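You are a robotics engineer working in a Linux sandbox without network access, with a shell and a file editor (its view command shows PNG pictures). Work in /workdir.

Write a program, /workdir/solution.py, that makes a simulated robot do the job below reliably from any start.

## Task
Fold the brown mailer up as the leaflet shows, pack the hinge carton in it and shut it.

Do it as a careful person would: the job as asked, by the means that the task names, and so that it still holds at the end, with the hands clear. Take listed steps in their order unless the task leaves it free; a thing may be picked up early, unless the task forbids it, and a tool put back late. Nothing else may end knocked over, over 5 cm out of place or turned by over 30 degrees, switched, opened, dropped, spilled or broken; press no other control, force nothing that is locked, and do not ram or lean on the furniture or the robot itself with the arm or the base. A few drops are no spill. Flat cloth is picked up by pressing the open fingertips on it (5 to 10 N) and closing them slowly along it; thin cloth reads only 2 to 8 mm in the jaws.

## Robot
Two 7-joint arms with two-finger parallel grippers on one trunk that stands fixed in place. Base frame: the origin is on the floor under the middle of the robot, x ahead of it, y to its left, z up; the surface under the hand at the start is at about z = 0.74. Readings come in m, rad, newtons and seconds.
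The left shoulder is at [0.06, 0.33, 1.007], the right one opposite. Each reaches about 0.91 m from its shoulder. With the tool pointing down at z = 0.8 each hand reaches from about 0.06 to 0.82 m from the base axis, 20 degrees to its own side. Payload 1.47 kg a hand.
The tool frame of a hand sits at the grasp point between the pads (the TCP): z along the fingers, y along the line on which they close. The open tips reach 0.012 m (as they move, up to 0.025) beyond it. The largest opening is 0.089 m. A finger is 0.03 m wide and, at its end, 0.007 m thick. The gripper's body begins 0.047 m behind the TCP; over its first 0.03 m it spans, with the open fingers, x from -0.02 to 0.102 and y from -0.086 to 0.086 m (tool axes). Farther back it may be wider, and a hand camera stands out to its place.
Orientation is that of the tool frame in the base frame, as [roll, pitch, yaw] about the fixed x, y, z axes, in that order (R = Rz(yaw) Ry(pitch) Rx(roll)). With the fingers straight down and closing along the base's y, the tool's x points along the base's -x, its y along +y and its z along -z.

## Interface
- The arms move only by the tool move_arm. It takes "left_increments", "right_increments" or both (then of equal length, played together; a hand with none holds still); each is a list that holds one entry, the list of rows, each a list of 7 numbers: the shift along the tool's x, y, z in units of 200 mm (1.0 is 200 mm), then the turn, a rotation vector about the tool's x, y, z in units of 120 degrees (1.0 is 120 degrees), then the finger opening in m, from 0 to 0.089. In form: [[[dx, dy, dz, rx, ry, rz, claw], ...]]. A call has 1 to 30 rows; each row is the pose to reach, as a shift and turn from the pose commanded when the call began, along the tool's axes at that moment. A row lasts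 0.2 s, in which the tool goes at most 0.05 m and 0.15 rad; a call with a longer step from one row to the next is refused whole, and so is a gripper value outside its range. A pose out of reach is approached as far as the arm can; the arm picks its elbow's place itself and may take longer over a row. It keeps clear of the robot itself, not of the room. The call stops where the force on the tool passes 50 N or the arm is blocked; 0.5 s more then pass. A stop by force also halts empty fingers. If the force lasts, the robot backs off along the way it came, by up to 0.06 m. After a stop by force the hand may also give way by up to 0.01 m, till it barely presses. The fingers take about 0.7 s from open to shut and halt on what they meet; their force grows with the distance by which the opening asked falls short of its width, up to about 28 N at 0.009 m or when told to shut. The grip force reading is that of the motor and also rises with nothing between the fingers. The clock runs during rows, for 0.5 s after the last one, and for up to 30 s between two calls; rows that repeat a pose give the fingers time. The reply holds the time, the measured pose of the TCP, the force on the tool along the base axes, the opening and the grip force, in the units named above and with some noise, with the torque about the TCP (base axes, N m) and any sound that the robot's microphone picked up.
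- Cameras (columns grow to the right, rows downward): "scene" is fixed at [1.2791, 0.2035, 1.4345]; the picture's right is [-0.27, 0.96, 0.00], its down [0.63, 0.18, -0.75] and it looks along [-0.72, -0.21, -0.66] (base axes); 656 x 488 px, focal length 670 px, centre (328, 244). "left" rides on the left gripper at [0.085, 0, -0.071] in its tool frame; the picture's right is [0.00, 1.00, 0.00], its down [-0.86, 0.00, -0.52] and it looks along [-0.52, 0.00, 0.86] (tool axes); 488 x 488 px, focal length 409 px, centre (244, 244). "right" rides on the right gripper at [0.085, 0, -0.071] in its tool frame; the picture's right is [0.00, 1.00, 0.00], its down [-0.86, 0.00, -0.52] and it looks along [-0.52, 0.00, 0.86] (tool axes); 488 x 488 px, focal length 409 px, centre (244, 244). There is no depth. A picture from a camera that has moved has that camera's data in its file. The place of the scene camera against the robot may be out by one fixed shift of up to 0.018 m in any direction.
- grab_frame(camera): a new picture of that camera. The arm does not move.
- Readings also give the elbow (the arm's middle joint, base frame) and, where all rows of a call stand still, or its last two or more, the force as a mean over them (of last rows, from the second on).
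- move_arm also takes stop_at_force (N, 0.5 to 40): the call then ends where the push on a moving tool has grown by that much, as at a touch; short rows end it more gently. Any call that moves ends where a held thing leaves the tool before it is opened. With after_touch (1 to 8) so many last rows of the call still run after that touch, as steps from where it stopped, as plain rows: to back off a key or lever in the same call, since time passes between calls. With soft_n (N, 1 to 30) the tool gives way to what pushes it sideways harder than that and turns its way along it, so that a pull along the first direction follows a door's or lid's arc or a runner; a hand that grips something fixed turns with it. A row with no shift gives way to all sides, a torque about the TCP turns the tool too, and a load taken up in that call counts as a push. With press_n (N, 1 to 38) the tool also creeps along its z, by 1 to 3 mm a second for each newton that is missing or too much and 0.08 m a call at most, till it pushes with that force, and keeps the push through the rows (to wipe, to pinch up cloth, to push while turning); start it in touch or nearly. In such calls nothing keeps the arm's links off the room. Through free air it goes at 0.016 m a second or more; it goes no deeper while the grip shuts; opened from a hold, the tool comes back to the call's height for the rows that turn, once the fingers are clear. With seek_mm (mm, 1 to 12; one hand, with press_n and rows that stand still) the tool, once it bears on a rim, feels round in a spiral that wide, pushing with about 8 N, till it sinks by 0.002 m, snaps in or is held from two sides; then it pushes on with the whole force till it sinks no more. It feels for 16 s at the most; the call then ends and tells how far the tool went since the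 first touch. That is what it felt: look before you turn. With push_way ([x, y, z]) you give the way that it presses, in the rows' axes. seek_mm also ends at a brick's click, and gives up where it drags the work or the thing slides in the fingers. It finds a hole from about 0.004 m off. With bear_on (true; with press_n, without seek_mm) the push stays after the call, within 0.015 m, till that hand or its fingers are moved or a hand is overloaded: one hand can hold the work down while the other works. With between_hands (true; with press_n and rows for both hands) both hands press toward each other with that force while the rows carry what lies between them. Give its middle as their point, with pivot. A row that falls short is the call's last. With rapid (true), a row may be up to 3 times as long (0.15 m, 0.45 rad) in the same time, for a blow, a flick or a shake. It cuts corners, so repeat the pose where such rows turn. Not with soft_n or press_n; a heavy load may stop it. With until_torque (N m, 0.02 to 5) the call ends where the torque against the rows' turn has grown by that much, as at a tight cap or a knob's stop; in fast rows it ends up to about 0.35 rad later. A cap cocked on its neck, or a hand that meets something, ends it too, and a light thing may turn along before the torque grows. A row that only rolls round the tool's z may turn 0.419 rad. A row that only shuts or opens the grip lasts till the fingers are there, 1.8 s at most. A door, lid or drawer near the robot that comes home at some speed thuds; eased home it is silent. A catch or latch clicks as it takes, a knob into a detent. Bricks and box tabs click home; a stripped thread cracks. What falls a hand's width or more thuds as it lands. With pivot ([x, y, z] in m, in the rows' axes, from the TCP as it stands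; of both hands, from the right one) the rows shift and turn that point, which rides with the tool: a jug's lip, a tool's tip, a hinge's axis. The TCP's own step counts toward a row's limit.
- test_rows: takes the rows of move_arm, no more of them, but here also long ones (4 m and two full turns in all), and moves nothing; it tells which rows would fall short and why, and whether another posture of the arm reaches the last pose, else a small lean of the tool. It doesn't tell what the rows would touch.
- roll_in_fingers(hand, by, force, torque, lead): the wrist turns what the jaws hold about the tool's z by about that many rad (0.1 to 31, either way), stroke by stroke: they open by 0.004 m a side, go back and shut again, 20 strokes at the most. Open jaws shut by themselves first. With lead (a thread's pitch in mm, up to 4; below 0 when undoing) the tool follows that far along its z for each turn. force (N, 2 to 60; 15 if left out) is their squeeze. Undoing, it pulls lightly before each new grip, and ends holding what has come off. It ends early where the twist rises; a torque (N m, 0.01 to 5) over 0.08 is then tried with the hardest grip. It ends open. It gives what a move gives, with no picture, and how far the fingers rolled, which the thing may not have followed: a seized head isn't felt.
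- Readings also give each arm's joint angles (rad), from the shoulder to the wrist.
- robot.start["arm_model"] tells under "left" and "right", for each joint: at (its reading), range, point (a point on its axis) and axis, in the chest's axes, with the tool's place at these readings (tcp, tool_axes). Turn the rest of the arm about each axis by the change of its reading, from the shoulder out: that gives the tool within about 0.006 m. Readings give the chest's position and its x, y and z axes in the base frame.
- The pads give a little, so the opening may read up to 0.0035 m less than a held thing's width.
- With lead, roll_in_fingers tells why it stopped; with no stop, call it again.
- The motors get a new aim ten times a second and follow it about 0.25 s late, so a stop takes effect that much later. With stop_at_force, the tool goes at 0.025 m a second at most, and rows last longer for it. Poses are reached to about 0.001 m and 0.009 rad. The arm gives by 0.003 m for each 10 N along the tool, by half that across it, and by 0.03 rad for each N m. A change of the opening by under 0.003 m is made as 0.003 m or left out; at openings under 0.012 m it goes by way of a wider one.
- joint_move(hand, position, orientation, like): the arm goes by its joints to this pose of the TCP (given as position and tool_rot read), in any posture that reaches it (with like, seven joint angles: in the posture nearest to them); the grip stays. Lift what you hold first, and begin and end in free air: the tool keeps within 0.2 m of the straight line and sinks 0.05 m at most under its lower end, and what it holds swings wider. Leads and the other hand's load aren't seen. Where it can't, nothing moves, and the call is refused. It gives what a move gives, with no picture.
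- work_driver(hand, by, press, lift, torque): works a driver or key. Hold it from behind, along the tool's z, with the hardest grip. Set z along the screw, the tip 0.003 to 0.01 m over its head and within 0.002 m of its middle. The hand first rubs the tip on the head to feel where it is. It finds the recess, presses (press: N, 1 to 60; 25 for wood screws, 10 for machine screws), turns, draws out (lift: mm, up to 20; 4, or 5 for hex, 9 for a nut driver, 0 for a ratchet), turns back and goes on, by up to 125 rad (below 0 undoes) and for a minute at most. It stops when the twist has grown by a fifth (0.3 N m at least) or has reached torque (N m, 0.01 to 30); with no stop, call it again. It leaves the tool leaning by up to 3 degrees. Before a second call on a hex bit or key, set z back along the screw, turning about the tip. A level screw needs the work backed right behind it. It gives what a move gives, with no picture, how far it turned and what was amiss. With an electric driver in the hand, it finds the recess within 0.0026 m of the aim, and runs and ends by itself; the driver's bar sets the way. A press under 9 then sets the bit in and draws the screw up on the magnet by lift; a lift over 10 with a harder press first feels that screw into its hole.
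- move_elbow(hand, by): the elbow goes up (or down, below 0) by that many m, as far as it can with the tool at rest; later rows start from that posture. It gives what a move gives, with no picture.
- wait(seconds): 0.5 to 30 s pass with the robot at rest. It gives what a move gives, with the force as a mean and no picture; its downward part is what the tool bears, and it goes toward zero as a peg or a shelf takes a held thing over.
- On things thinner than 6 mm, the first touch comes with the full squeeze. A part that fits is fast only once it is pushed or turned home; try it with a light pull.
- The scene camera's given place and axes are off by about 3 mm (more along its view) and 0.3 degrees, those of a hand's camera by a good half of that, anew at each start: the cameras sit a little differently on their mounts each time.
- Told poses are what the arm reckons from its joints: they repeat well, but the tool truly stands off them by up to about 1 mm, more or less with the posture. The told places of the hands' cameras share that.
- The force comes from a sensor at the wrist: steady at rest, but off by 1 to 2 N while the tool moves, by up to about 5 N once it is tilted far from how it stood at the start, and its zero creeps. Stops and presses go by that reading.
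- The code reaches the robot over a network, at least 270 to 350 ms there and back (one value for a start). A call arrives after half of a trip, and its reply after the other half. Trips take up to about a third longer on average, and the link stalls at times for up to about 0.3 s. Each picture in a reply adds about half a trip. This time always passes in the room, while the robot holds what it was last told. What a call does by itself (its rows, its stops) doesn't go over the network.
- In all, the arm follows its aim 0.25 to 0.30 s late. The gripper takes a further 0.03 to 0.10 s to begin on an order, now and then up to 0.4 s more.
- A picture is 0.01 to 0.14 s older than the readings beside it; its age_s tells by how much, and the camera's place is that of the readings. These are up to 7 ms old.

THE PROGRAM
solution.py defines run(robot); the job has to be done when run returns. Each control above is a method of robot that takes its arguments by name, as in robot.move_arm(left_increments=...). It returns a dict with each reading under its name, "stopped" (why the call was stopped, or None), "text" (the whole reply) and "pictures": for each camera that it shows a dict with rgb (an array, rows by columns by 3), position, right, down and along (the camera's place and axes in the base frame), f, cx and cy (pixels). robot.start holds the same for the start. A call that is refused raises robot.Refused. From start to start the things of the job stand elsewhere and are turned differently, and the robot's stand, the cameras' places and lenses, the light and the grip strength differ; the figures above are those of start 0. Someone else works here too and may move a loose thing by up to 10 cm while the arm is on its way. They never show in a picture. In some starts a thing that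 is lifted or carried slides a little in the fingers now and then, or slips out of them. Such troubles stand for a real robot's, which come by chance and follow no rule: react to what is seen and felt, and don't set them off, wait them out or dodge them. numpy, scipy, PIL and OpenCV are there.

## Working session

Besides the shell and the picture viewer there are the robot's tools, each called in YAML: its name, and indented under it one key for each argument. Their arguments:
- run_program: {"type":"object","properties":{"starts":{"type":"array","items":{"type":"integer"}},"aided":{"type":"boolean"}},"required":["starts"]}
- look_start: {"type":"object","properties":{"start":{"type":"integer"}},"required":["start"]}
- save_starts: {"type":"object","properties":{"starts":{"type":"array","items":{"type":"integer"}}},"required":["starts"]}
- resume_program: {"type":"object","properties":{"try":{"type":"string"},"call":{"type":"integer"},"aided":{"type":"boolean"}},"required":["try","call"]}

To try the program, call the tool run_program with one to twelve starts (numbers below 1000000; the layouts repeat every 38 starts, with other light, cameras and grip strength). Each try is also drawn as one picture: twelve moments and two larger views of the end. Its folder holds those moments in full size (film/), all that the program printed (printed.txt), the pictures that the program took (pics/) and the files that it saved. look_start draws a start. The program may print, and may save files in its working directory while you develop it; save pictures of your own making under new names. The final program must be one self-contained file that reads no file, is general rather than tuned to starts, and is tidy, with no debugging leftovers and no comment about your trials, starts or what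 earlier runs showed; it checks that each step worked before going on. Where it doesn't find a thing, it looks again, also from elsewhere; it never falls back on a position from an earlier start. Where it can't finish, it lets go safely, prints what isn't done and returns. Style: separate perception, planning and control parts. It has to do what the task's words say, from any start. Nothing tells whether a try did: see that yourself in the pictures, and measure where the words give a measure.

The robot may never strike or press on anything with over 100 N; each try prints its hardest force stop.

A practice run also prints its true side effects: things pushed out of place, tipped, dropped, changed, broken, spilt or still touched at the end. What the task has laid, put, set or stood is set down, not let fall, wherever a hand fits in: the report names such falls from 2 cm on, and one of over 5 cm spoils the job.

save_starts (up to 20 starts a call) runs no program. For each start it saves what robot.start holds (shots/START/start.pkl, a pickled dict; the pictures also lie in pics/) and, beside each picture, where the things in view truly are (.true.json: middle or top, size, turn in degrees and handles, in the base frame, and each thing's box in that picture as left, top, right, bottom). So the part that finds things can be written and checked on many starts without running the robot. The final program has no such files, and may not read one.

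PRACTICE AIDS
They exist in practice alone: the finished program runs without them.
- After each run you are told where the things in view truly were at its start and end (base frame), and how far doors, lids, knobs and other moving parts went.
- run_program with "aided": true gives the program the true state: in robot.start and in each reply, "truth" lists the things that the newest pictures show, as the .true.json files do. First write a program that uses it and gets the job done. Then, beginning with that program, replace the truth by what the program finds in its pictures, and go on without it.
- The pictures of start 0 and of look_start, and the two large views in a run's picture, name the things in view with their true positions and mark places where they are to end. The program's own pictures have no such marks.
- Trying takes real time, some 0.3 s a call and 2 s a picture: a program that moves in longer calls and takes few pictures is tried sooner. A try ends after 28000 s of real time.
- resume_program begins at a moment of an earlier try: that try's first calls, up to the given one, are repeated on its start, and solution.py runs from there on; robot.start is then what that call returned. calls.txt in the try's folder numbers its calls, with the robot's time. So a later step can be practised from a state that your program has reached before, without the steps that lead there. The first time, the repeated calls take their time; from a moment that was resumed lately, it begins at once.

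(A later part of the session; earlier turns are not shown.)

run_program:
  starts: [0,11,15,1,31,33,18,9]
  aided: true

```text
start 0: the program ran to its end; ended at 703 s after 349 calls; force stops 0; side effects: none; picture: runs/045_start0/film.png
truly, at the start (base frame, m): brown mailer middle [0.587, 0.049, 0.741], turned 176.0 degrees; hinge carton middle [0.891, -0.143, 0.753], turned -122.0 degrees; brown mailer inside top [0.587, 0.045, 0.743], turned 176.0 degrees; mailer leaflet middle [0.55, -0.304, 0.873], turned 180.0 degrees; brown mailer tuck flap middle [0.57, -0.175, 0.741], turned to -0.0 degrees (shut 90.0, open 0.0); brown mailer lid middle [0.575, -0.103, 0.741], turned to -0.0 degrees (shut 90.0, open 0.0); brown mailer left lid wing middle [0.67, -0.112, 0.741], turned to 0.0 degrees (shut 90.0, open 0.0); brown mailer right lid wing middle [0.48, -0.097, 0.741], turned to 0.0 degrees (shut 90.0, open 0.0); brown mailer right front ear middle [0.486, 0.132, 0.741], turned to -0.0 degrees (shut 90.0, open 0.0); brown mailer right inner wall middle [0.417, 0.062, 0.741], turned to 0.0 degrees (shut 90.0, open 0.0); brown mailer right wall top middle [0.445, 0.06, 0.741], turned to -0.0 degrees (shut 90.0, open 0.0); brown mailer right outer wall middle [0.474, 0.058, 0.741], turned to -0.0 degrees (shut 90.0, open 0.0); brown mailer back wall middle [0.581, -0.028, 0.741], turned to -0.0 degrees (shut 90.0, open 0.0); brown mailer front wall middle [0.593, 0.125, 0.741], turned to 0.0 degrees (shut 90.0, open 0.0); brown mailer left back ear middle [0.688, -0.035, 0.741], turned to 0.0 degrees (shut 90.0, open 0.0); brown mailer right back ear middle [0.475, -0.018, 0.741], turned to 0.0 degrees (shut 90.0, open 0.0)
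truly, at the end (base frame, m): mailer leaflet middle [0.55, -0.304, 0.873], turned 180.0 degrees; brown mailer right wall top middle [0.499, 0.164, 0.792], turned to 91.4 degrees (shut 90.0, open 0.0); brown mailer right outer wall middle [0.5, 0.167, 0.767], turned to 89.4 degrees (shut 90.0, open 0.0); brown mailer right lid wing middle [0.497, 0.155, 0.772], turned to 93.8 degrees (shut 90.0, open 0.0); brown mailer lid middle [0.478, 0.082, 0.791], turned to 90.6 degrees (shut 90.0, open 0.0); brown mailer back wall middle [0.429, 0.094, 0.767], turned to 91.4 degrees (shut 90.0, open 0.0)
truly, parts that move: brown mailer tuck flap turns from 90 (shut) to 0 (open) degrees: -0 at the start, -0 to 118.7 on the way, 88.9 at the end; brown mailer lid turns from 90 (shut) to 0 (open) degrees: -0 at the start, -2.4 to 90.6 on the way, 90.6 at the end; brown mailer left lid wing turns from 90 (shut) to 0 (open) degrees: 0 at the start, 0 to 172 on the way, 92.7 at the end; brown mailer right lid wing turns from 90 (shut) to 0 (open) degrees: 0 at the start, -8.8 to 172 on the way, 93.8 at the end; brown mailer right front ear turns from 90 (shut) to 0 (open) degrees: -0 at the start, -0.5 to 170.3 on the way, 89.4 at the end; brown mailer right inner wall turns from 90 (shut) to 0 (open) degrees: 0 at the start, -29 to 103.9 on the way, 87.8 at the end; brown mailer right wall top turns from 90 (shut) to 0 (open) degrees: -0 at the start, -13.5 to 98.7 on the way, 91.4 at the end; brown mailer right outer wall turns from 90 (shut) to 0 (open) degrees: -0 at the start, -0 to 90.6 on the way, 89.4 at the end
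DONE (478.0 82.0 -104.0) front=89 back=91 lid=91 tuck=89 fe+=89 be+=89 w+=93 o+=89 t+=92 i+=88 fe-=89 be-=89 w-=94 o-=89 t-=91 i-=88 []

start 11: the program ran to its end; ended at 255 s after 148 calls; force stops 0; side effects: none; picture: runs/045_start11/film.png
truly, at the start (base frame, m): brown mailer middle [0.536, 0.232, 0.741], turned -152.0 degrees; hinge carton middle [0.86, 0.157, 0.753], turned -18.0 degrees; brown mailer inside top [0.538, 0.228, 0.743], turned -152.0 degrees; mailer leaflet middle [0.55, -0.154, 0.873], turned 180.0 degrees; brown mailer right lid wing middle [0.524, 0.052, 0.741], turned to 0.0 degrees (shut 90.0, open 0.0); brown mailer front wall middle [0.5, 0.299, 0.741], turned to 0.0 degrees (shut 90.0, open 0.0); brown mailer right back ear middle [0.477, 0.114, 0.741], turned to 0.0 degrees (shut 90.0, open 0.0); brown mailer left front ear middle [0.594, 0.349, 0.741], turned to -0.0 degrees (shut 90.0, open 0.0); brown mailer tuck flap middle [0.642, 0.034, 0.741], turned to -0.0 degrees (shut 90.0, open 0.0); brown mailer right front ear middle [0.406, 0.248, 0.741], turned to -0.0 degrees (shut 90.0, open 0.0); brown mailer lid middle [0.608, 0.097, 0.741], turned to -0.0 degrees (shut 90.0, open 0.0); brown mailer right inner wall middle [0.385, 0.151, 0.741], turned to 0.0 degrees (shut 90.0, open 0.0); brown mailer right wall top middle [0.41, 0.164, 0.741], turned to -0.0 degrees (shut 90.0, open 0.0); brown mailer right outer wall middle [0.435, 0.178, 0.741], turned to -0.0 degrees (shut 90.0, open 0.0); brown mailer back wall middle [0.572, 0.164, 0.741], turned to -0.0 degrees (shut 90.0, open 0.0); brown mailer left outer wall middle [0.636, 0.286, 0.741], turned to -0.0 degrees (shut 90.0, open 0.0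)
truly, at the end (base frame, m): brown mailer middle [0.536, 0.232, 0.742], turned -152.0 degrees; hinge carton middle [0.86, 0.157, 0.753], turned -18.0 degrees; brown mailer inside top [0.538, 0.228, 0.743], turned -152.0 degrees; brown mailer front wall middle [0.5, 0.3, 0.742], turned to 0.0 degrees (shut 90.0, open 0.0); brown mailer right front ear middle [0.406, 0.248, 0.742], turned to 0.0 degrees (shut 90.0, open 0.0); mailer leaflet middle [0.55, -0.154, 0.873], turned 180.0 degrees; brown mailer left front ear middle [0.595, 0.349, 0.742], turned to 0.0 degrees (shut 90.0, open 0.0); brown mailer right outer wall middle [0.436, 0.178, 0.742], turned to 0.0 degrees (shut 90.0, open 0.0); square brown tile middle [0.46, -0.585, 0.746], turned 0.0 degrees; mosaic sample middle [0.66, -0.501, 0.817], turned 0.0 degrees; brown mailer right wall top middle [0.411, 0.164, 0.742], turned to -0.0 degrees (shut 90.0, open 0.0); small white tile middle [0.375, -0.61, 0.746], turned 0.0 degrees; brown mailer right inner wall middle [0.386, 0.151, 0.742], turned to -0.0 degrees (shut 90.0, open 0.0); brown mailer left outer wall middle [0.637, 0.286, 0.742], turned to 0.1 degrees (shut 90.0, open 0.0)
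truly, parts that move: brown mailer right lid wing turns from 90 (shut) to 0 (open) degrees: 0 at the start, 0 to 0 on the way, -0 at the end; brown mailer front wall turns from 90 (shut) to 0 (open) degrees: 0 at the start, 0 to 0 on the way, 0 at the end; brown mailer right back ear turns from 90 (shut) to 0 (open) degrees: 0 at the start, 0 to 0 on the way, 0 at the end; brown mailer left front ear turns from 90 (shut) to 0 (open) degrees: -0 at the start, -0 to -0 on the way, 0 at the end; brown mailer tuck flap turns from 90 (shut) to 0 (open) degrees: -0 at the start, -0 to -0 on the way, 0 at the end; brown mailer right front ear turns from 90 (shut) to 0 (open) degrees: -0 at the start, -0 to -0 on the way, 0 at the end; brown mailer lid turns from 90 (shut) to 0 (open) degrees: -0 at the start, -0 to -0 on the way, -0 at the end; brown mailer right inner wall turns from 90 (shut) to 0 (open) degrees: 0 at the start, 0 to 0 on the way, -0 at the end
GAVE UP the front wall has not worked ['Trouble with the front wall: the edge of the card is not where it was seen', 'Trouble with the front wall: the edge of the card is not where it was seen', 'Trouble with the front wall: the edge of the card is not where it was seen', 'Trouble with the front wall: the edge of the card is not where it was seen']

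start 15: the program ran to its end; ended at 742 s after 372 calls; force stops 0; side effects: none; picture: runs/045_start15/film.png
truly, at the start (base frame, m): brown mailer middle [0.444, 0.098, 0.741], turned 149.0 degrees; hinge carton middle [0.793, -0.01, 0.753], turned -68.0 degrees; brown mailer inside top [0.441, 0.094, 0.743], turned 149.0 degrees; mailer leaflet middle [0.55, -0.254, 0.873], turned 180.0 degrees; brown mailer left back ear middle [0.496, -0.023, 0.741], turned to 0.0 degrees (shut 90.0, open 0.0); brown mailer left lid wing middle [0.445, -0.083, 0.741], turned to 0.0 degrees (shut 90.0, open 0.0); brown mailer left inner wall middle [0.589, 0.008, 0.741], turned to 0.0 degrees (shut 90.0, open 0.0); brown mailer left wall top middle [0.565, 0.023, 0.741], turned to -0.0 degrees (shut 90.0, open 0.0); brown mailer left outer wall middle [0.541, 0.038, 0.741], turned to -0.0 degrees (shut 90.0, open 0.0); brown mailer lid middle [0.364, -0.032, 0.741], turned to -0.0 degrees (shut 90.0, open 0.0); brown mailer back wall middle [0.403, 0.032, 0.741], turned to -0.0 degrees (shut 90.0, open 0.0); brown mailer tuck flap middle [0.326, -0.093, 0.741], turned to -0.0 degrees (shut 90.0, open 0.0); brown mailer left front ear middle [0.574, 0.106, 0.741], turned to -0.0 degrees (shut 90.0, open 0.0); brown mailer right front ear middle [0.392, 0.218, 0.741], turned to -0.0 degrees (shut 90.0, open 0.0); brown mailer right wall top middle [0.322, 0.172, 0.741], turned to -0.0 degrees (shut 90.0, open 0.0); brown mailer right outer wall middle [0.346, 0.157, 0.741], turned to -0.0 degrees (shut 90.0, open 0.0)
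truly, at the end (base frame, m): mailer leaflet middle [0.55, -0.254, 0.873], turned 180.0 degrees; brown mailer right wall top middle [0.508, 0.213, 0.792], turned to 91.7 degrees (shut 90.0, open 0.0); brown mailer right outer wall middle [0.508, 0.216, 0.767], turned to 89.4 degrees (shut 90.0, open 0.0); brown mailer right lid wing middle [0.505, 0.204, 0.772], turned to 93.4 degrees (shut 90.0, open 0.0); brown mailer lid middle [0.484, 0.131, 0.79], turned to 91.2 degrees (shut 90.0, open 0.0); brown mailer back wall middle [0.435, 0.145, 0.767], turned to 91.5 degrees (shut 90.0, open 0.0)
truly, parts that move: brown mailer left back ear turns from 90 (shut) to 0 (open) degrees: 0 at the start, -1.3 to 166.5 on the way, 89.4 at the end; brown mailer left lid wing turns from 90 (shut) to 0 (open) degrees: 0 at the start, 0 to 172 on the way, 95.3 at the end; brown mailer left inner wall turns from 90 (shut) to 0 (open) degrees: 0 at the start, -0.5 to 105.2 on the way, 89.5 at the end; brown mailer left wall top turns from 90 (shut) to 0 (open) degrees: -0 at the start, -1.3 to 99.2 on the way, 89.7 at the end; brown mailer left outer wall turns from 90 (shut) to 0 (open) degrees: -0 at the start, -0.1 to 90.5 on the way, 89.4 at the end; brown mailer lid turns from 90 (shut) to 0 (open) degrees: -0 at the start, -2 to 91.2 on the way, 91.2 at the end; brown mailer back wall turns from 90 (shut) to 0 (open) degrees: -0 at the start, -0 to 122.4 on the way, 91.5 at the end; brown mailer tuck flap turns from 90 (shut) to 0 (open) degrees: -0 at the start, -0 to 121.8 on the way, 88.3 at the end
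DONE (484.0 131.0 -106.0) front=89 back=92 lid=91 tuck=88 fe+=89 be+=89 w+=95 o+=89 t+=90 i+=90 fe-=89 be-=89 w-=93 o-=89 t-=92 i-=88 ['Trouble with the front wall: the edge of the card is not where it was seen']

start 1: the program ran to its end; ended at 747 s after 382 calls; force stops 0; side effects: none; picture: runs/045_start1/film.png
truly, at the start (base frame, m): brown mailer middle [0.656, 0.236, 0.741], turned 156.0 degrees; hinge carton middle [0.809, 0.033, 0.753], turned 6.0 degrees; brown mailer inside top [0.654, 0.233, 0.743], turned 156.0 degrees; square brown tile middle [0.51, -0.585, 0.746], turned 0.0 degrees; brown mailer right inner wall middle [0.5, 0.306, 0.741], turned to 0.0 degrees (shut 90.0, open 0.0); brown mailer right wall top middle [0.525, 0.294, 0.741], turned to -0.0 degrees (shut 90.0, open 0.0); square white tile middle [0.525, -0.67, 0.746], turned 0.0 degrees; small white tile middle [0.425, -0.61, 0.746], turned 0.0 degrees; brown mailer right outer wall middle [0.552, 0.283, 0.741], turned to -0.0 degrees (shut 90.0, open 0.0); brown mailer right front ear middle [0.589, 0.349, 0.741], turned to -0.0 degrees (shut 90.0, open 0.0); mosaic sample middle [0.71, -0.501, 0.817], turned 0.0 degrees; short teal tile middle [0.453, -0.685, 0.746], turned 90.0 degrees; brown mailer right back ear middle [0.527, 0.211, 0.741], turned to 0.0 degrees (shut 90.0, open 0.0); square teal tile middle [0.525, -0.755, 0.746], turned 0.0 degrees; brown mailer front wall middle [0.687, 0.306, 0.741], turned to 0.0 degrees (shut 90.0, open 0.0); short brown tile middle [0.385, -0.755, 0.746], turned 90.0 degrees
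truly, at the end (base frame, m): brown mailer right wall top middle [0.486, 0.317, 0.792], turned to 92.6 degrees (shut 90.0, open 0.0); brown mailer right lid wing middle [0.485, 0.307, 0.772], turned to 94.3 degrees (shut 90.0, open 0.0); brown mailer right outer wall middle [0.486, 0.32, 0.767], turned to 89.5 degrees (shut 90.0, open 0.0); brown mailer right inner wall middle [0.486, 0.313, 0.767], turned to 86.6 degrees (shut 90.0, open 0.0); brown mailer lid middle [0.484, 0.231, 0.79], turned to 91.2 degrees (shut 90.0, open 0.0); brown mailer back wall middle [0.434, 0.232, 0.767], turned to 91.5 degrees (shut 90.0, open 0.0); brown mailer tuck flap middle [0.534, 0.231, 0.766], turned to 88.3 degrees (shut 90.0, open 0.0); brown mailer front wall middle [0.537, 0.231, 0.767], turned to 89.0 degrees (shut 90.0, open 0.0); brown mailer left wall top middle [0.484, 0.146, 0.793], turned to 88.7 degrees (shut 90.0, open 0.0); brown mailer left inner wall middle [0.484, 0.15, 0.768], turned to 90.5 degrees (shut 90.0, open 0.0); mailer leaflet middle [0.6, -0.153, 0.873], turned 180.0 degrees; brown mailer left outer wall middle [0.484, 0.143, 0.767], turned to 89.4 degrees (shut 90.0, open 0.0); small white tile middle [0.425, -0.61, 0.746], turned 0.0 degrees; square brown tile middle [0.51, -0.585, 0.746], turned 0.0 degrees
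truly, parts that move: brown mailer right inner wall turns from 90 (shut) to 0 (open) degrees: 0 at the start, 0 to 107 on the way, 86.6 at the end; brown mailer right wall top turns from 90 (shut) to 0 (open) degrees: -0 at the start, -0 to 99.3 on the way, 92.6 at the end; brown mailer right outer wall turns from 90 (shut) to 0 (open) degrees: -0 at the start, -0 to 90.5 on the way, 89.5 at the end; brown mailer right front ear turns from 90 (shut) to 0 (open) degrees: -0 at the start, -0.9 to 172 on the way, 89.4 at the end; brown mailer right back ear turns from 90 (shut) to 0 (open) degrees: 0 at the start, -1.4 to 170 on the way, 89.4 at the end; brown mailer front wall turns from 90 (shut) to 0 (open) degrees: 0 at the start, 0 to 126 on the way, 89 at the end; brown mailer right lid wing turns from 90 (shut) to 0 (open) degrees: 0 at the start, -8.8 to 172 on the way, 94.3 at the end; brown mailer left front ear turns from 90 (shut) to 0 (open) degrees: -0 at the start, -1 to 171.9 on the way, 89.4 at the end
DONE (485.0 231.0 -91.0) front=89 back=92 lid=91 tuck=88 fe+=89 be+=89 w+=94 o+=89 t+=89 i+=90 fe-=89 be-=89 w-=94 o-=90 t-=93 i-=87 ['Trouble with the front wall: the edge of the card is not where it was seen']

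start 31: the program ran to its end; ended at 721 s after 369 calls; force stops 0; side effects: none; picture: runs/045_start31/film.png
truly, at the start (base frame, m): brown mailer middle [0.615, 0.117, 0.741], turned 171.0 degrees; hinge carton middle [0.896, -0.133, 0.753], turned -97.0 degrees; brown mailer inside top [0.614, 0.113, 0.743], turned 171.0 degrees; brown mailer right front ear middle [0.521, 0.209, 0.741], turned to -0.0 degrees (shut 90.0, open 0.0); brown mailer right outer wall middle [0.502, 0.136, 0.741], turned to -0.0 degrees (shut 90.0, open 0.0); brown mailer right wall top middle [0.474, 0.141, 0.741], turned to -0.0 degrees (shut 90.0, open 0.0); brown mailer right inner wall middle [0.446, 0.145, 0.741], turned to 0.0 degrees (shut 90.0, open 0.0); brown mailer right lid wing middle [0.496, -0.018, 0.741], turned to 0.0 degrees (shut 90.0, open 0.0); mailer leaflet middle [0.615, -0.247, 0.873], turned 180.0 degrees; brown mailer front wall middle [0.627, 0.193, 0.741], turned to 0.0 degrees (shut 90.0, open 0.0); brown mailer tuck flap middle [0.578, -0.104, 0.741], turned to -0.0 degrees (shut 90.0, open 0.0); brown mailer right back ear middle [0.497, 0.06, 0.741], turned to 0.0 degrees (shut 90.0, open 0.0); brown mailer lid middle [0.59, -0.033, 0.741], turned to -0.0 degrees (shut 90.0, open 0.0); brown mailer back wall middle [0.602, 0.041, 0.741], turned to -0.0 degrees (shut 90.0, open 0.0); brown mailer left front ear middle [0.733, 0.174, 0.741], turned to -0.0 degrees (shut 90.0, open 0.0); brown mailer left lid wing middle [0.684, -0.05, 0.741], turned to 0.0 degrees (shut 90.0, open 0.0)
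truly, at the end (base frame, m): brown mailer right wall top middle [0.458, 0.225, 0.792], turned to 90.6 degrees (shut 90.0, open 0.0); brown mailer right outer wall middle [0.458, 0.228, 0.767], turned to 89.4 degrees (shut 90.0, open 0.0); brown mailer right lid wing middle [0.458, 0.215, 0.773], turned to 94.4 degrees (shut 90.0, open 0.0); mailer leaflet middle [0.615, -0.247, 0.873], turned 180.0 degrees; brown mailer lid middle [0.459, 0.14, 0.791], turned to 90.2 degrees (shut 90.0, open 0.0); brown mailer back wall middle [0.409, 0.139, 0.767], turned to 91.5 degrees (shut 90.0, open 0.0); brown mailer tuck flap middle [0.508, 0.141, 0.768], turned to 89.4 degrees (shut 90.0, open 0.0); brown mailer front wall middle [0.511, 0.141, 0.767], turned to 89.0 degrees (shut 90.0, open 0.0)
truly, parts that move: brown mailer right front ear turns from 90 (shut) to 0 (open) degrees: -0 at the start, -0.9 to 171.1 on the way, 89.4 at the end; brown mailer right outer wall turns from 90 (shut) to 0 (open) degrees: -0 at the start, -0 to 90.5 on the way, 89.4 at the end; brown mailer right wall top turns from 90 (shut) to 0 (open) degrees: -0 at the start, -0 to 99.4 on the way, 90.6 at the end; brown mailer right inner wall turns from 90 (shut) to 0 (open) degrees: 0 at the start, 0 to 108.8 on the way, 88.6 at the end; brown mailer right lid wing turns from 90 (shut) to 0 (open) degrees: 0 at the start, -7.9 to 172 on the way, 94.4 at the end; brown mailer front wall turns from 90 (shut) to 0 (open) degrees: 0 at the start, 0 to 133 on the way, 89 at the end; brown mailer tuck flap turns from 90 (shut) to 0 (open) degrees: -0 at the start, -0 to 118 on the way, 89.4 at the end; brown mailer right back ear turns from 90 (shut) to 0 (open) degrees: 0 at the start, -1.2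 to 167 on the way, 89.4 at the end
DONE (459.0 140.0 -89.0) front=89 back=92 lid=90 tuck=89 fe+=89 be+=89 w+=94 o+=89 t+=91 i+=88 fe-=89 be-=89 w-=94 o-=89 t-=91 i-=89 []

start 33: the program ran to its end; ended at 721 s after 359 calls; force stops 0; side effects: none; picture: runs/045_start33/film.png
truly, at the start (base frame, m): brown mailer middle [0.516, -0.019, 0.741], turned 126.0 degrees; hinge carton middle [0.716, -0.169, 0.753], turned 175.0 degrees; brown mailer inside top [0.513, -0.022, 0.743], turned 126.0 degrees; mailer leaflet middle [0.55, -0.354, 0.873], turned 180.0 degrees; brown mailer left back ear middle [0.518, -0.151, 0.741], turned to 0.0 degrees (shut 90.0, open 0.0); brown mailer left lid wing middle [0.448, -0.187, 0.741], turned to 0.0 degrees (shut 90.0, open 0.0); brown mailer left inner wall middle [0.617, -0.158, 0.741], turned to 0.0 degrees (shut 90.0, open 0.0); brown mailer left wall top middle [0.6, -0.135, 0.741], turned to -0.0 degrees (shut 90.0, open 0.0); brown mailer left outer wall middle [0.583, -0.112, 0.741], turned to -0.0 degrees (shut 90.0, open 0.0); brown mailer lid middle [0.393, -0.109, 0.741], turned to -0.0 degrees (shut 90.0, open 0.0); brown mailer back wall middle [0.454, -0.065, 0.741], turned to -0.0 degrees (shut 90.0, open 0.0); brown mailer left front ear middle [0.64, -0.062, 0.741], turned to -0.0 degrees (shut 90.0, open 0.0); brown mailer tuck flap middle [0.335, -0.151, 0.741], turned to -0.0 degrees (shut 90.0, open 0.0); brown mailer right inner wall middle [0.416, 0.119, 0.741], turned to 0.0 degrees (shut 90.0, open 0.0); brown mailer right wall top middle [0.432, 0.096, 0.741], turned to -0.0 degrees (shut 90.0, open 0.0); brown mailer right back ear middle [0.392, 0.023, 0.741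], turned to 0.0 degrees (shut 90.0, open 0.0)
truly, at the end (base frame, m): brown mailer middle [0.475, 0.05, 0.741], turned 90.0 degrees; mailer leaflet middle [0.55, -0.354, 0.873], turned 180.0 degrees; brown mailer right wall top middle [0.475, 0.135, 0.792], turned to 92.0 degrees (shut 90.0, open 0.0); brown mailer right outer wall middle [0.475, 0.138, 0.767], turned to 89.4 degrees (shut 90.0, open 0.0); brown mailer right inner wall middle [0.475, 0.131, 0.768], turned to 87.2 degrees (shut 90.0, open 0.0); brown mailer right lid wing middle [0.475, 0.125, 0.772], turned to 95.2 degrees (shut 90.0, open 0.0)
truly, parts that move: brown mailer left back ear turns from 90 (shut) to 0 (open) degrees: 0 at the start, -1.3 to 166.5 on the way, 89.4 at the end; brown mailer left lid wing turns from 90 (shut) to 0 (open) degrees: 0 at the start, 0 to 172 on the way, 95.1 at the end; brown mailer left inner wall turns from 90 (shut) to 0 (open) degrees: 0 at the start, -1.4 to 107.2 on the way, 89 at the end; brown mailer left wall top turns from 90 (shut) to 0 (open) degrees: -0 at the start, -1.1 to 99.3 on the way, 90.2 at the end; brown mailer left outer wall turns from 90 (shut) to 0 (open) degrees: -0 at the start, -0.1 to 90.5 on the way, 89.4 at the end; brown mailer lid turns from 90 (shut) to 0 (open) degrees: -0 at the start, -2.1 to 91.2 on the way, 91.2 at the end; brown mailer back wall turns from 90 (shut) to 0 (open) degrees: -0 at the start, -0 to 122.4 on the way, 91.4 at the end; brown mailer left front ear turns from 90 (shut) to 0 (open) degrees: -0 at the start, -0.8 to 170.6 on the way, 89.4 at the end
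DONE (475.0 50.0 -90.0) front=89 back=91 lid=91 tuck=88 fe+=89 be+=89 w+=95 o+=89 t+=90 i+=89 fe-=89 be-=89 w-=95 o-=89 t-=92 i-=87 []

start 18: the program ran to its end; ended at 706 s after 341 calls; force stops 0; side effects: none; picture: runs/045_start18/film.png
truly, at the start (base frame, m): brown mailer middle [0.503, 0.088, 0.741], turned 156.0 degrees; hinge carton middle [0.822, 0.025, 0.753], turned 4.0 degrees; brown mailer inside top [0.502, 0.084, 0.743], turned 156.0 degrees; mailer leaflet middle [0.55, -0.254, 0.873], turned 180.0 degrees; brown mailer tuck flap middle [0.413, -0.117, 0.741], turned to -0.0 degrees (shut 90.0, open 0.0); brown mailer lid middle [0.442, -0.051, 0.741], turned to -0.0 degrees (shut 90.0, open 0.0); brown mailer right front ear middle [0.436, 0.2, 0.741], turned to -0.0 degrees (shut 90.0, open 0.0); brown mailer left lid wing middle [0.529, -0.091, 0.742], turned to 0.0 degrees (shut 90.0, open 0.0); brown mailer right wall top middle [0.373, 0.146, 0.741], turned to -0.0 degrees (shut 90.0, open 0.0); brown mailer right inner wall middle [0.347, 0.157, 0.741], turned to -0.0 degrees (shut 90.0, open 0.0); brown mailer right outer wall middle [0.399, 0.134, 0.741], turned to -0.0 degrees (shut 90.0, open 0.0); brown mailer back wall middle [0.472, 0.017, 0.741], turned to 0.0 degrees (shut 90.0, open 0.0); brown mailer right lid wing middle [0.354, -0.014, 0.741], turned to 0.0 degrees (shut 90.0, open 0.0); brown mailer left back ear middle [0.571, -0.024, 0.742], turned to 0.0 degrees (shut 90.0, open 0.0); brown mailer front wall middle [0.534, 0.158, 0.741], turned to 0.0 degrees (shut 90.0, open 0.0); brown mailer right back ear middle [0.375, 0.062, 0.741], turned to -0.0 degrees (shut 90.0, open 0.0)
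truly, at the end (base frame, m): mailer leaflet middle [0.55, -0.257, 0.873], turned -179.0 degrees; brown mailer right wall top middle [0.508, 0.211, 0.792], turned to 91.9 degrees (shut 90.0, open 0.0); brown mailer right outer wall middle [0.509, 0.214, 0.767], turned to 89.4 degrees (shut 90.0, open 0.0); brown mailer right lid wing middle [0.505, 0.202, 0.772], turned to 93.6 degrees (shut 90.0, open 0.0); brown mailer lid middle [0.484, 0.129, 0.79], turned to 91.2 degrees (shut 90.0, open 0.0); brown mailer back wall middle [0.436, 0.143, 0.767], turned to 91.5 degrees (shut 90.0, open 0.0)
truly, parts that move: brown mailer tuck flap turns from 90 (shut) to 0 (open) degrees: -0 at the start, -0 to 127 on the way, 88.3 at the end; brown mailer lid turns from 90 (shut) to 0 (open) degrees: -0 at the start, -2.2 to 91.2 on the way, 91.2 at the end; brown mailer right front ear turns from 90 (shut) to 0 (open) degrees: -0 at the start, -0.8 to 169.6 on the way, 89.4 at the end; brown mailer left lid wing turns from 90 (shut) to 0 (open) degrees: 0 at the start, 0 to 172 on the way, 94.4 at the end; brown mailer right wall top turns from 90 (shut) to 0 (open) degrees: -0 at the start, -13.2 to 98.9 on the way, 91.9 at the end; brown mailer right inner wall turns from 90 (shut) to 0 (open) degrees: -0 at the start, -32.2 to 108.5 on the way, 87.3 at the end; brown mailer right outer wall turns from 90 (shut) to 0 (open) degrees: -0 at the start, -0 to 90.6 on the way, 89.4 at the end; brown mailer back wall turns from 90 (shut) to 0 (open) degrees: 0 at the start, 0 to 122.3 on the way, 91.5 at the end
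DONE (484.0 129.0 -106.0) front=89 back=92 lid=91 tuck=88 fe+=89 be+=89 w+=94 o+=89 t+=91 i+=88 fe-=89 be-=89 w-=94 o-=89 t-=92 i-=87 []

start 9: the program ran to its end; ended at 257 s after 136 calls; force stops 0; side effects: none; picture: runs/045_start9/film.png
truly, at the start (base frame, m): brown mailer middle [0.571, 0.079, 0.741], turned -148.0 degrees; hinge carton middle [0.822, -0.091, 0.753], turned -113.0 degrees; brown mailer inside top [0.573, 0.076, 0.743], turned -148.0 degrees; mailer leaflet middle [0.57, -0.298, 0.873], turned -179.0 degrees; brown mailer right back ear middle [0.52, -0.042, 0.741], turned to 0.0 degrees (shut 90.0, open 0.0); brown mailer right inner wall middle [0.426, -0.011, 0.741], turned to 0.0 degrees (shut 90.0, open 0.0); brown mailer right lid wing middle [0.571, -0.102, 0.741], turned to 0.0 degrees (shut 90.0, open 0.0); brown mailer right wall top middle [0.45, 0.004, 0.741], turned to -0.0 degrees (shut 90.0, open 0.0); brown mailer right outer wall middle [0.474, 0.019, 0.741], turned to -0.0 degrees (shut 90.0, open 0.0); brown mailer right front ear middle [0.44, 0.087, 0.741], turned to -0.0 degrees (shut 90.0, open 0.0); brown mailer back wall middle [0.612, 0.013, 0.741], turned to -0.0 degrees (shut 90.0, open 0.0); brown mailer lid middle [0.651, -0.051, 0.741], turned to -0.0 degrees (shut 90.0, open 0.0); brown mailer front wall middle [0.531, 0.144, 0.741], turned to 0.0 degrees (shut 90.0, open 0.0); brown mailer tuck flap middle [0.689, -0.112, 0.741], turned to -0.0 degrees (shut 90.0, open 0.0); brown mailer left front ear middle [0.622, 0.2, 0.741], turned to -0.0 degrees (shut 90.0, open 0.0); brown mailer left outer wall middle [0.668, 0.139, 0.741], turned to -0.0 degrees (shut 90.0, open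 0.0)
truly, at the end (base frame, m): brown mailer middle [0.572, 0.079, 0.742], turned -148.0 degrees; hinge carton middle [0.822, -0.091, 0.753], turned -113.0 degrees; brown mailer inside top [0.574, 0.075, 0.743], turned -148.0 degrees; mailer leaflet middle [0.57, -0.298, 0.873], turned -179.0 degrees
truly, parts that move: brown mailer right back ear turns from 90 (shut) to 0 (open) degrees: 0 at the start, 0 to 0 on the way, 0 at the end; brown mailer right inner wall turns from 90 (shut) to 0 (open) degrees: 0 at the start, 0 to 0 on the way, -0 at the end; brown mailer right lid wing turns from 90 (shut) to 0 (open) degrees: 0 at the start, 0 to 0 on the way, -0 at the end; brown mailer right wall top turns from 90 (shut) to 0 (open) degrees: -0 at the start, -0 to -0 on the way, -0 at the end; brown mailer right outer wall turns from 90 (shut) to 0 (open) degrees: -0 at the start, -0 to -0 on the way, 0 at the end; brown mailer right front ear turns from 90 (shut) to 0 (open) degrees: -0 at the start, -0 to -0 on the way, 0 at the end; brown mailer back wall turns from 90 (shut) to 0 (open) degrees: -0 at the start, -0 to -0 on the way, 0 at the end; brown mailer lid turns from 90 (shut) to 0 (open) degrees: -0 at the start, -0 to -0 on the way, -0 at the end
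GAVE UP the front wall has not worked ['Trouble with the front wall: the edge of the card is not where it was seen', 'Trouble with the front wall: the edge of the card is not where it was seen', 'Trouble with the front wall: the edge of the card is not where it was seen']
```

```bash
cd /workdir; for s in 9 11 15 1 0; do echo == $s; head -32 runs/045_start$s/log.txt | cut -c1-150 | grep -v "^  see" | head -24; done
```

```text
== 9
survey (571.0 79.0 32.0) 
-- 0 the front wall t=3
   10 l[-21.9 215.3 357.1] F[ 0.1  0.1 -0.1] g0.0 box [0. 0.] 0 t0 
   17 r[-388.2 -298.8  347. ] F[-0.2 -0.3  0. ] g0.0 box [0. 0.] 0 t0 
   25 r[ 29.9 -15.8   9.3] F[-1.3 -0.4  3.3] g0.0 box [0. 0.] 0 t0 
   27 r[ 29.8 -15.7   8.8] F[-3.6  0.  16.2] g0.0 box [0. 0.] 0 t0 
   28 r[ 29.8 -15.7   8.7] F[-7.1 -0.3 24.3] g0.0 box [0. 0.] 0 t0 
   29 r[ 29.9 -15.7   9. ] F[-2.  -0.2 24.7] g0.0 box [0. 0.] 0 t0 
   30 r[ 29.9 -15.7   9. ] F[-3.8 -0.4 28. ] g0.0 box [0. 0.] 0 t0 
   33 l[29.6 89.2  4.1] F[-2.4  3.7  9.7] g0.0 box [0. 0.] 0 t0 
   34 l[ 29.9 118.5   9.7] F[-0.1  0.2 -0.1] g0.0 box [0. 0.] 0 t0 
   36 l[ 29.8 118.5   1.6] F[-0.3 -0.1  0.1] g0.0 box [0. 0.] 0 t0 
   37 l[ 30.5 103.3   4. ] F[1.  1.5 3.5] g0.0 box [0. 0.] 0 t0 
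   39 l[30.5 98.8  4. ] F[0.1 2.9 5.4] g0.0 box [0. 0.] 0 t0 
   40 l[30.7 93.7  3.8] F[-0.1  2.8  5.1] g0.0 box [0. 0.] 0 t0 
   41 l[30.9 88.7  4.2] F[-0.   2.4  4.4] g0.0 box [0. 0.] 0 t0 
   43 l[31.2 83.4  4. ] F[-0.   3.   5.1] g0.0 box [0. 0.] 0 t0 
   44 l[30.7 78.4  4.4] F[0.6 2.1 4.4] g0.0 box [0. 0.] 0 t0 
   45 l[30.5 73.6  4.3] F[0.  2.1 4.3] g0.0 box [0. 0.] 0 t0 
Trouble with the front wall: the edge of the card is not where it was seen
   48 l[ 29.1  72.4 124.1] F[-0.2 -0.1 -0.1] g0.0 box [0. 0.] 0 t0 
   52 r[ 27.2 -56.1 120.7] F[ 0.3 -0.1  0.1] g0.0 box [0. 0.] 0 t0 
   60 l[ 14.6 345.4 359.6] F[-0.1 -0.1  0.2] g87.6 box [0. 0.] 0 t0 
   65 r[-387.4 -298.4  358.8] F[-0.1  0.1  0. ] g87.6 box [0. 0.] 0 t0 
== 11
survey (536.0 232.0 28.0) 
-- 0 the front wall t=3
   10 l[ 28.6 240.7 357.4] F[-0.  -0.1  0. ] g0.0 box [0. 0.] 0 t0 
   15 r[-407.6 -476.   347.6] F[0.  0.1 0.2] g0.0 box [0. 0.] 0 t0 
   23 r[ 30.6 -14.8   9.5] F[-0.4  0.   2.9] g0.0 box [0. 0.] 0 t0 
   24 r[ 30.5 -14.8   9.3] F[-1.5  0.1 13.1] g0.0 box [0. 0.] 0 t0 
   25 r[ 30.6 -14.8   9.1] F[-5.4 -1.1 21.1] g0.0 box [0. 0.] 0 t0 
   26 r[ 30.6 -14.8   9.2] F[-4.2 -0.9 24.2] g0.0 box [0. 0.] 0 t0 
   28 r[ 30.6 -15.    9.3] F[-0.9 -0.1 24.5] g0.0 box [0. 0.] 0 t0 
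   28 r[ 30.6 -15.    9.3] F[-2.7 -0.7 27.2] g0.0 box [0. 0.] 0 t0 
   31 l[29.9 89.   4.8] F[-5.4  2.4 12.4] g0.0 box [0. 0.] 0 t0 
   32 l[ 29.3 118.3   9.5] F[-0.1 -0.3  0.1] g0.0 box [0. 0.] 0 t0 
   34 l[ 29.4 118.5   2.3] F[-0.1 -0.   0. ] g0.0 box [0. 0.] 0 t0 
   35 l[ 30.3 103.3   4.6] F[-0.4  2.   4.2] g0.0 box [0. 0.] 0 t0 
   36 l[31.3 98.8  4.9] F[-0.3  2.6  5.4] g0.0 box [0. 0.] 0 t0 
   38 l[30.9 94.2  4.8] F[-0.6  2.8  5.4] g0.0 box [0. 0.] 0 t0 
   39 l[31.  89.   5.1] F[0.3 2.8 4.7] g0.0 box [0. 0.] 0 t0 
   40 l[30.6 83.5  5. ] F[-0.2  2.5  4.8] g0.0 box [0. 0.] 0 t0 
   41 l[31.2 78.6  4.9] F[0.1 3.  5.2] g0.0 box [0. 0.] 0 t0 
   43 l[30.8 73.8  5. ] F[0.3 2.7 5.4] g0.0 box [0. 0.] 0 t0 
Trouble with the front wall: the edge of the card is not where it was seen
   46 l[ 30.7  73.7 124.8] F[ 0.   0.1 -0.1] g0.0 box [0. 0.] 0 t0 
   48 r[  4.  -49.5 121.5] F[ 0.  -0.1  0.4] g0.0 box [0. 0.] 0 t0 
   56 l[-50.2 194.2 359.4] F[-0.1  0.   0.1] g88.4 box [0. 0.] 0 t0 
== 15
survey (444.0 98.0 -31.0) 
-- 0 the front wall t=2
   10 l[-133.3  106.1  356.9] F[-0.1  0.2  0. ] g0.0 box [0. 0.] 0 t0 
   15 r[ 208.5 -432.6  347.3] F[ 0.3 -0.2  0. ] g0.0 box [0. 0.] 0 t0 
   24 r[ 30.1 -14.5   9.4] F[-0.2 -0.9  3.6] g0.0 box [0. 0.] 0 t0 
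   25 r[ 30.1 -14.6   9.1] F[-1.3 -4.4 20.2] g0.0 box [0. 0.] 0 t0 
   26 r[ 30.1 -14.6   9. ] F[-1.5 -4.4 25.5] g0.0 box [0. 0.] 0 t0 
   28 r[ 30.1 -14.6   9.1] F[-1.  -2.6 26.6] g0.0 box [0. 0.] 0 t0 
   30 l[29.9 89.1  4.4] F[-5.4 -0.6 12. ] g0.0 box [0. 0.] 0 t0 
   31 l[ 29.8 118.8   9. ] F[-0.   0.2 -0.1] g0.0 box [0. 0.] 0 t0 
   32 l[ 29.3 118.1   2.2] F[-0.   0.2  0. ] g0.0 box [0. 0.] 0 t0 
   34 l[ 29.6 107.7   2.6] F[ 0.1  6.6 -0.6] g0.0 box [0. 0.] 0 t0 
   36 l[31.6 97.8  4.7] F[ 0.8 -0.1  4. ] g0.0 box [0. 0.] 0 t0 
   37 l[31.3 95.4  4.8] F[0.1 2.7 4.4] g0.0 box [0. 0.] 0 t0 
   38 l[30.9 90.   4.9] F[0.  2.5 4.4] g0.0 box [0. 0.] 0 t0 
   39 l[31.1 85.7  4.8] F[0.  2.5 4.3] g0.0 box [0. 0.] 0 t0 
   41 l[31.  80.1  4.8] F[-0.2  2.8  4.5] g0.0 box [0. 0.] 0 t0 
   42 l[30.8 75.2  4.7] F[-0.4  3.   5. ] g0.0 box [0. 0.] 0 t0 
Trouble with the front wall: the edge of the card is not where it was seen
   45 l[ 30.8  75.2 124.5] F[ 0.1  0.1 -0.2] g0.0 box [0. 0.] 0 t0 
   48 r[ 29.6 -57.8 120.7] F[ 0.3 -0.4 -0.1] g0.0 box [0. 0.] 0 t0 
   56 l[-182.3  219.3  358.4] F[0.  0.1 0. ] g88.1 box [0. 0.] 0 t0 
   61 r[ 208.6 -432.2  359.2] F[ 0.4 -0.2 -0.1] g87.7 box [0. 0.] 0 t0 
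   71 l[-143.2  121.5  258.6] F[-0.1  0.3  0.1] g0.0 box [0. 0.] 0 t0 
== 1
survey (656.0 236.0 -24.0) 
-- 0 the front wall t=3
   11 l[-228.9   40.1  356.9] F[-0.1 -0.2 -0.3] g0.0 box [ 0. -0.] 0 t0 
   16 r[  16.5 -667.   347. ] F[-0.   0.1 -0.2] g0.0 box [ 0. -0.] 0 t0 
   22 r[-30.1 -14.8   7.6] F[ 0.1  0.4 -0.4] g0.0 box [ 0. -0.] 0 t0 
   23 r[-29.7 -15.9   5.8] F[1.  1.3 7.5] g0.0 box [ 0. -0.] 0 t0 
   25 r[-29.4 -15.4   5.2] F[-3.2 -5.7 16.4] g0.0 box [-0.4  0.9] 0 t0 
   26 r[-29.3 -15.4   5.1] F[-1.4 -2.5 18.9] g0.0 box [-0.4  0.9] 0 t0 
   27 r[-29.3 -15.4   5.1] F[-0.3 -0.7 20.7] g0.0 box [-0.4  0.9] 0 t0 
   28 r[-29.3 -15.4   5.1] F[-1.3 -1.1 22.8] g0.0 box [-0.4  0.9] 0 t0 
   30 l[-29.5  89.3   4.3] F[-2.6 -1.2  7.4] g0.0 box [-0.4  0.9] 0 t0 
   32 l[-30.  118.8   9.1] F[-0.3  0.5 -0.1] g0.0 box [-0.4  0.9] 0 t0 
   33 l[-30.3 118.6   2.2] F[ 0.2 -0.  -0.1] g0.0 box [-0.4  0.9] 0 t0 
   34 l[-29.6 103.8   4.4] F[0.1 1.6 2.6] g0.0 box [-0.4  0.9] 0 t0 
   36 l[-29.7  99.4   4.5] F[0.2 1.8 2.9] g0.0 box [-0.4  0.9] 0 t0 
   37 l[-29.9  94.    4.4] F[0.1 1.9 3.3] g0.0 box [-0.4  0.9] 0 t0 
   38 l[-30.1  89.8   4.4] F[0.1 2.1 3. ] g0.0 box [-0.4  0.9] 0 t0 
   40 l[-30.   84.4   4.4] F[-0.2  1.9  3.7] g0.0 box [-0.4  0.9] 0 t0 
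   41 l[-29.7  78.9   4.6] F[-0.1  2.   3.8] g0.0 box [-0.4  0.9] 0 t0 
   42 l[-29.7  74.5   4.4] F[-0.2  2.1  3.2] g0.0 box [-0.4  0.9] 0 t0 
Trouble with the front wall: the edge of the card is not where it was seen
   45 l[-29.8  74.5 124.2] F[-0.  -0.2  0. ] g0.0 box [-0.4  0.9] 0 t0 
   48 r[-30.1 -84.3 103.9] F[ 0.1  0.3 -0.6] g0.0 box [ 0. -0.] 0 t0 
   56 l[-292.6   27.6  359.2] F[-0.  -0.2 -0.3] g88.1 box [ 0. -0.] 0 t0 
== 0
survey (587.0 49.0 -4.0) 
-- 0 the front wall t=3
   10 l[-157.2   92.8  357. ] F[ 0.1  0.  -0.3] g0.0 box [0. 0.] 0 t0 
   16 r[-156.5 -441.1  347.3] F[ 0.   0.  -0.2] g0.0 box [0. 0.] 0 t0 
   23 r[ 30.5 -14.8   9.4] F[-0.6 -0.8  3.2] g0.0 box [0. 0.] 0 t0 
   25 r[ 30.4 -14.9   9.1] F[-3.  -1.5 16.8] g0.0 box [0. 0.] 0 t0 
   26 r[ 30.5 -14.8   9. ] F[-5.6 -3.7 25. ] g0.0 box [1.  0.1] 0 t0 
   27 r[ 30.4 -14.8   9. ] F[-1.8 -1.7 25.1] g0.0 box [1.  0.1] 0 t0 
   29 l[29.9 88.9  4.5] F[-3.   0.3  8.1] g0.0 box [1.  0.1] 0 t0 
   32 l[ 29.2 118.1   9.1] F[ 0.  -0.2 -0.2] g0.0 box [1.  0.1] 0 t0 
   33 l[ 30.  117.4   1.8] F[0.1 0.4 0.4] g0.0 box [1.  0.1] 0 t0 
   34 l[ 30.1 107.8   1.9] F[-0.1  5.5  0.3] g0.0 box [1.  0.1] 0 t0 
   36 l[ 30.2 107.4   1.9] F[-2.4 10.5  1.5] g0.0 box [1.  0.1] 0 t0 
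   37 l[ 30.4 106.7   1.7] F[-2.  12.4  1.7] g0.0 box [1.  0.1] -1 t0 
   43 l[ 29.7 115.3  25.2] F[0.2 0.1 0. ] g0.0 box [ 1.1 -1.9] -1 t0 front=26
   50 l[31.1 25.3 31.6] F[-0.7  3.8  1.5] g0.0 box [ 1.1 -1.9] -1 t0 front=134
   54 l[ 29.6  74.  124.8] F[-0.2 -0.1 -0.1] g0.0 box [ 1.1 -1.9] -1 t0 front=72
   56 r[ 28.5 -59.  121.4] F[ 0.1  0.2 -0.2] g0.0 box [ 1.1 -1.9] -1 t0 
   59 l[ 30.   82.5 134. ] F[-0.2 -0.2 -0.1] g88.3 box [ 1.1 -1.9] -1 t0 
   64 r[ 28.2 -62.8 132.3] F[ 0.1  0.5 -0.2] g88.1 box [ 1.1 -1.9] -1 t0 
-- 1 the back wall's crease t=65
   72 l[-76.2 174.2 259.2] F[-0.   0.1  0. ] g43.7/0N box [0. 0.] 0 t0 
   78 l[-40.9  60.8  66.4] F[ 0.  -0.1  0.2] g43.7/0N box [0. 0.] 0 t0 
   81 l[-32.3  60.5  18.5] F[-0.2  0.1  0. ] g43.7/0N box [0. 0.] 0 t0 
```

```bash
cd /workdir && for s in 0 15 1 31 33 18; do echo == $s; grep -E "ELBOW|rates|short|Trouble|STOP|^--" runs/045_start$s/log.txt | grep -v "held thing" | cut -c1-170 | awk '/^--/{h=$0;next}{if(h){print h;h=""};print}' | head -30; done
```

```text
== 0
-- 1 the back wall's crease t=65
   (break_back rates 0.69)
   ELBOW off 103 room 274 left [ 11.   6. -10.  20. -21.  -6.  10.] [ 10.   2.  -5.  25.   5.   1. -15.]
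-- 3 a back ear t=157
   ELBOW off 1 room 3 right [ 2.  2. -0. 23. 11.  9. -7.] [ 1.  2. -0. 23. 11.  9. -7.]
-- 6 a back ear t=249
   (wall_hold rates 0.65)
-- 16 the packing of the carton t=560
   578 r[106.9 463.9  37.6] F[-0.9  0.4 -0.3] g0.0 STOP stopped in row 4 (right hand): the force on the tool changed by as much as was a box [0. 0.] 0 t0 
   599 r[ 57.4 349.9  34.8] F[-0.6  0.2 -0.3] g0.0 STOP stopped in row 4 (right hand): the force on the tool changed by as much as was a box [0. 0.] 0 t0 
   637 l[ 0.1  1.3 24.4] F[-0.4 -0.  -1.5] g49.9/28N STOP stopped in row 3 (left hand): the force on the tool changed by as much as was as box [0. 0.] 0 t0 
== 15
-- 0 the front wall t=2
Trouble with the front wall: the edge of the card is not where it was seen
-- 1 the back wall's crease t=127
   (break_back rates 0.66)
-- 3 a back ear t=217
   ELBOW off 1 room -1 right [ 1.  5.  1. 19.  9. 11. -7.] [ 1.  5.  1. 19.  9. 11. -7.]
-- 6 a back ear t=311
   (wall_hold rates 0.69)
-- 16 the packing of the carton t=618
   636 l[ 57.7 349.6  35.3] F[-0.2  0.1  0.6] g0.0 STOP stopped in row 4 (left hand): the force on the tool changed by as much as was as box [0. 0.] 0 t0 
== 1
-- 0 the front wall t=3
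Trouble with the front wall: the edge of the card is not where it was seen
-- 3 a back ear t=228
   ELBOW off 3 room 9 right [ 5.  9. -3. 12. 10. 14. -6.] [ 5.  9. -3. 12. 10. 14. -6.]
-- 6 a back ear t=321
   (wall_hold rates 0.60)
-- 16 the packing of the carton t=624
   642 l[204.3 339.7  34.9] F[ 0.5 -0.4  0.3] g0.0 STOP stopped in row 4 (left hand): the force on the tool changed by as much as was as box [0. 0.] 0 t0 
   680 l[-0.1  1.4 24. ] F[ 0.2 -0.  -1.3] g50.0 STOP stopped in row 3 (left hand): the force on the tool changed by as much as was as box [0. 0.] 0 t0 
== 31
-- 3 a back ear t=164
   ELBOW off 0 room 2 right [ 2.  2.  0. 23. 12.  8. -7.] [ 2.  2.  0. 23. 12.  8. -7.]
-- 6 a back ear t=244
   (wall_hold rates 0.58)
-- 16 the packing of the carton t=548
   (drag rates 0.68)
   568 r[254.6 420.6  39.8] F[-0.7 -0.9  1.5] g0.0 STOP stopped in row 4 (right hand): the force on the tool changed by as much as was a box [0. 0.] 0 t0 
   590 r[205.8 406.9  39.7] F[-0.1 -0.9  1. ] g0.0 STOP stopped in row 4 (right hand): the force on the tool changed by as much as was a box [0. 0.] 0 t0 
   612 l[145.9 320.7  34.1] F[ 1.1 -0.1  0. ] g0.0 STOP stopped in row 4 (left hand): the force on the tool changed by as much as was as box [0. 0.] 0 t0 
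   651 l[ 0.   1.6 26.6] F[ 0.4 -0.6 -0.5] g50.0 STOP stopped in row 3 (left hand): the force on the tool changed by as much as was as box [0. 0.] 0 t0 
-- 17 the shutting of the lid t=660
   (route rates 0.88)
== 33
-- 1 the back wall's crease t=63
   (break_back rates 0.69)
-- 3 a back ear t=150
   ELBOW off 1 room 4 right [ 1.  2. -1. 23. 10. 10. -8.] [ 1.  2. -1. 23. 10. 10. -8.]
-- 6 a back ear t=239
   (wall_hold rates 0.64)
-- 16 the packing of the carton t=577
   596 r[220.1 251.5  35.1] F[0.5 0.2 0.4] g0.0 STOP stopped in row 4 (right hand): the force on the tool changed by as much as was a box [0. 0.] 0 t0 
   615 r[ 98.2 220.7  35.1] F[ 0.6 -0.   0.6] g0.0 STOP stopped in row 4 (right hand): the force on the tool changed by as much as was a box [0. 0.] 0 t0 
   655 l[ 0.   1.2 24.3] F[-0.4  0.3 -2.1] g50.0 STOP stopped in row 3 (left hand): the force on the tool changed by as much as was as box [1. 1.] 0 t0 
== 18
-- 3 a back ear t=164
   ELBOW off 1 room -1 right [ 2.  2.  0. 23. 12.  8. -7.] [ 2.  2.  0. 23. 12.  8. -7.]
-- 6 a back ear t=261
   (wall_hold rates 0.77)
-- 16 the packing of the carton t=578
   597 r[  9.6 366.8  37.5] F[-1.3 -0.2  1.9] g0.0 STOP stopped in row 4 (right hand): the force on the tool changed by as much as was a box [0. 0.] 0 t0 
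   640 l[-0.1  2.3 24.3] F[ 0.1 -0.5  0.2] g49.9/28N STOP stopped in row 3 (left hand): the force on the tool changed by as much as was as box [0. 0.] 0 t0 
```

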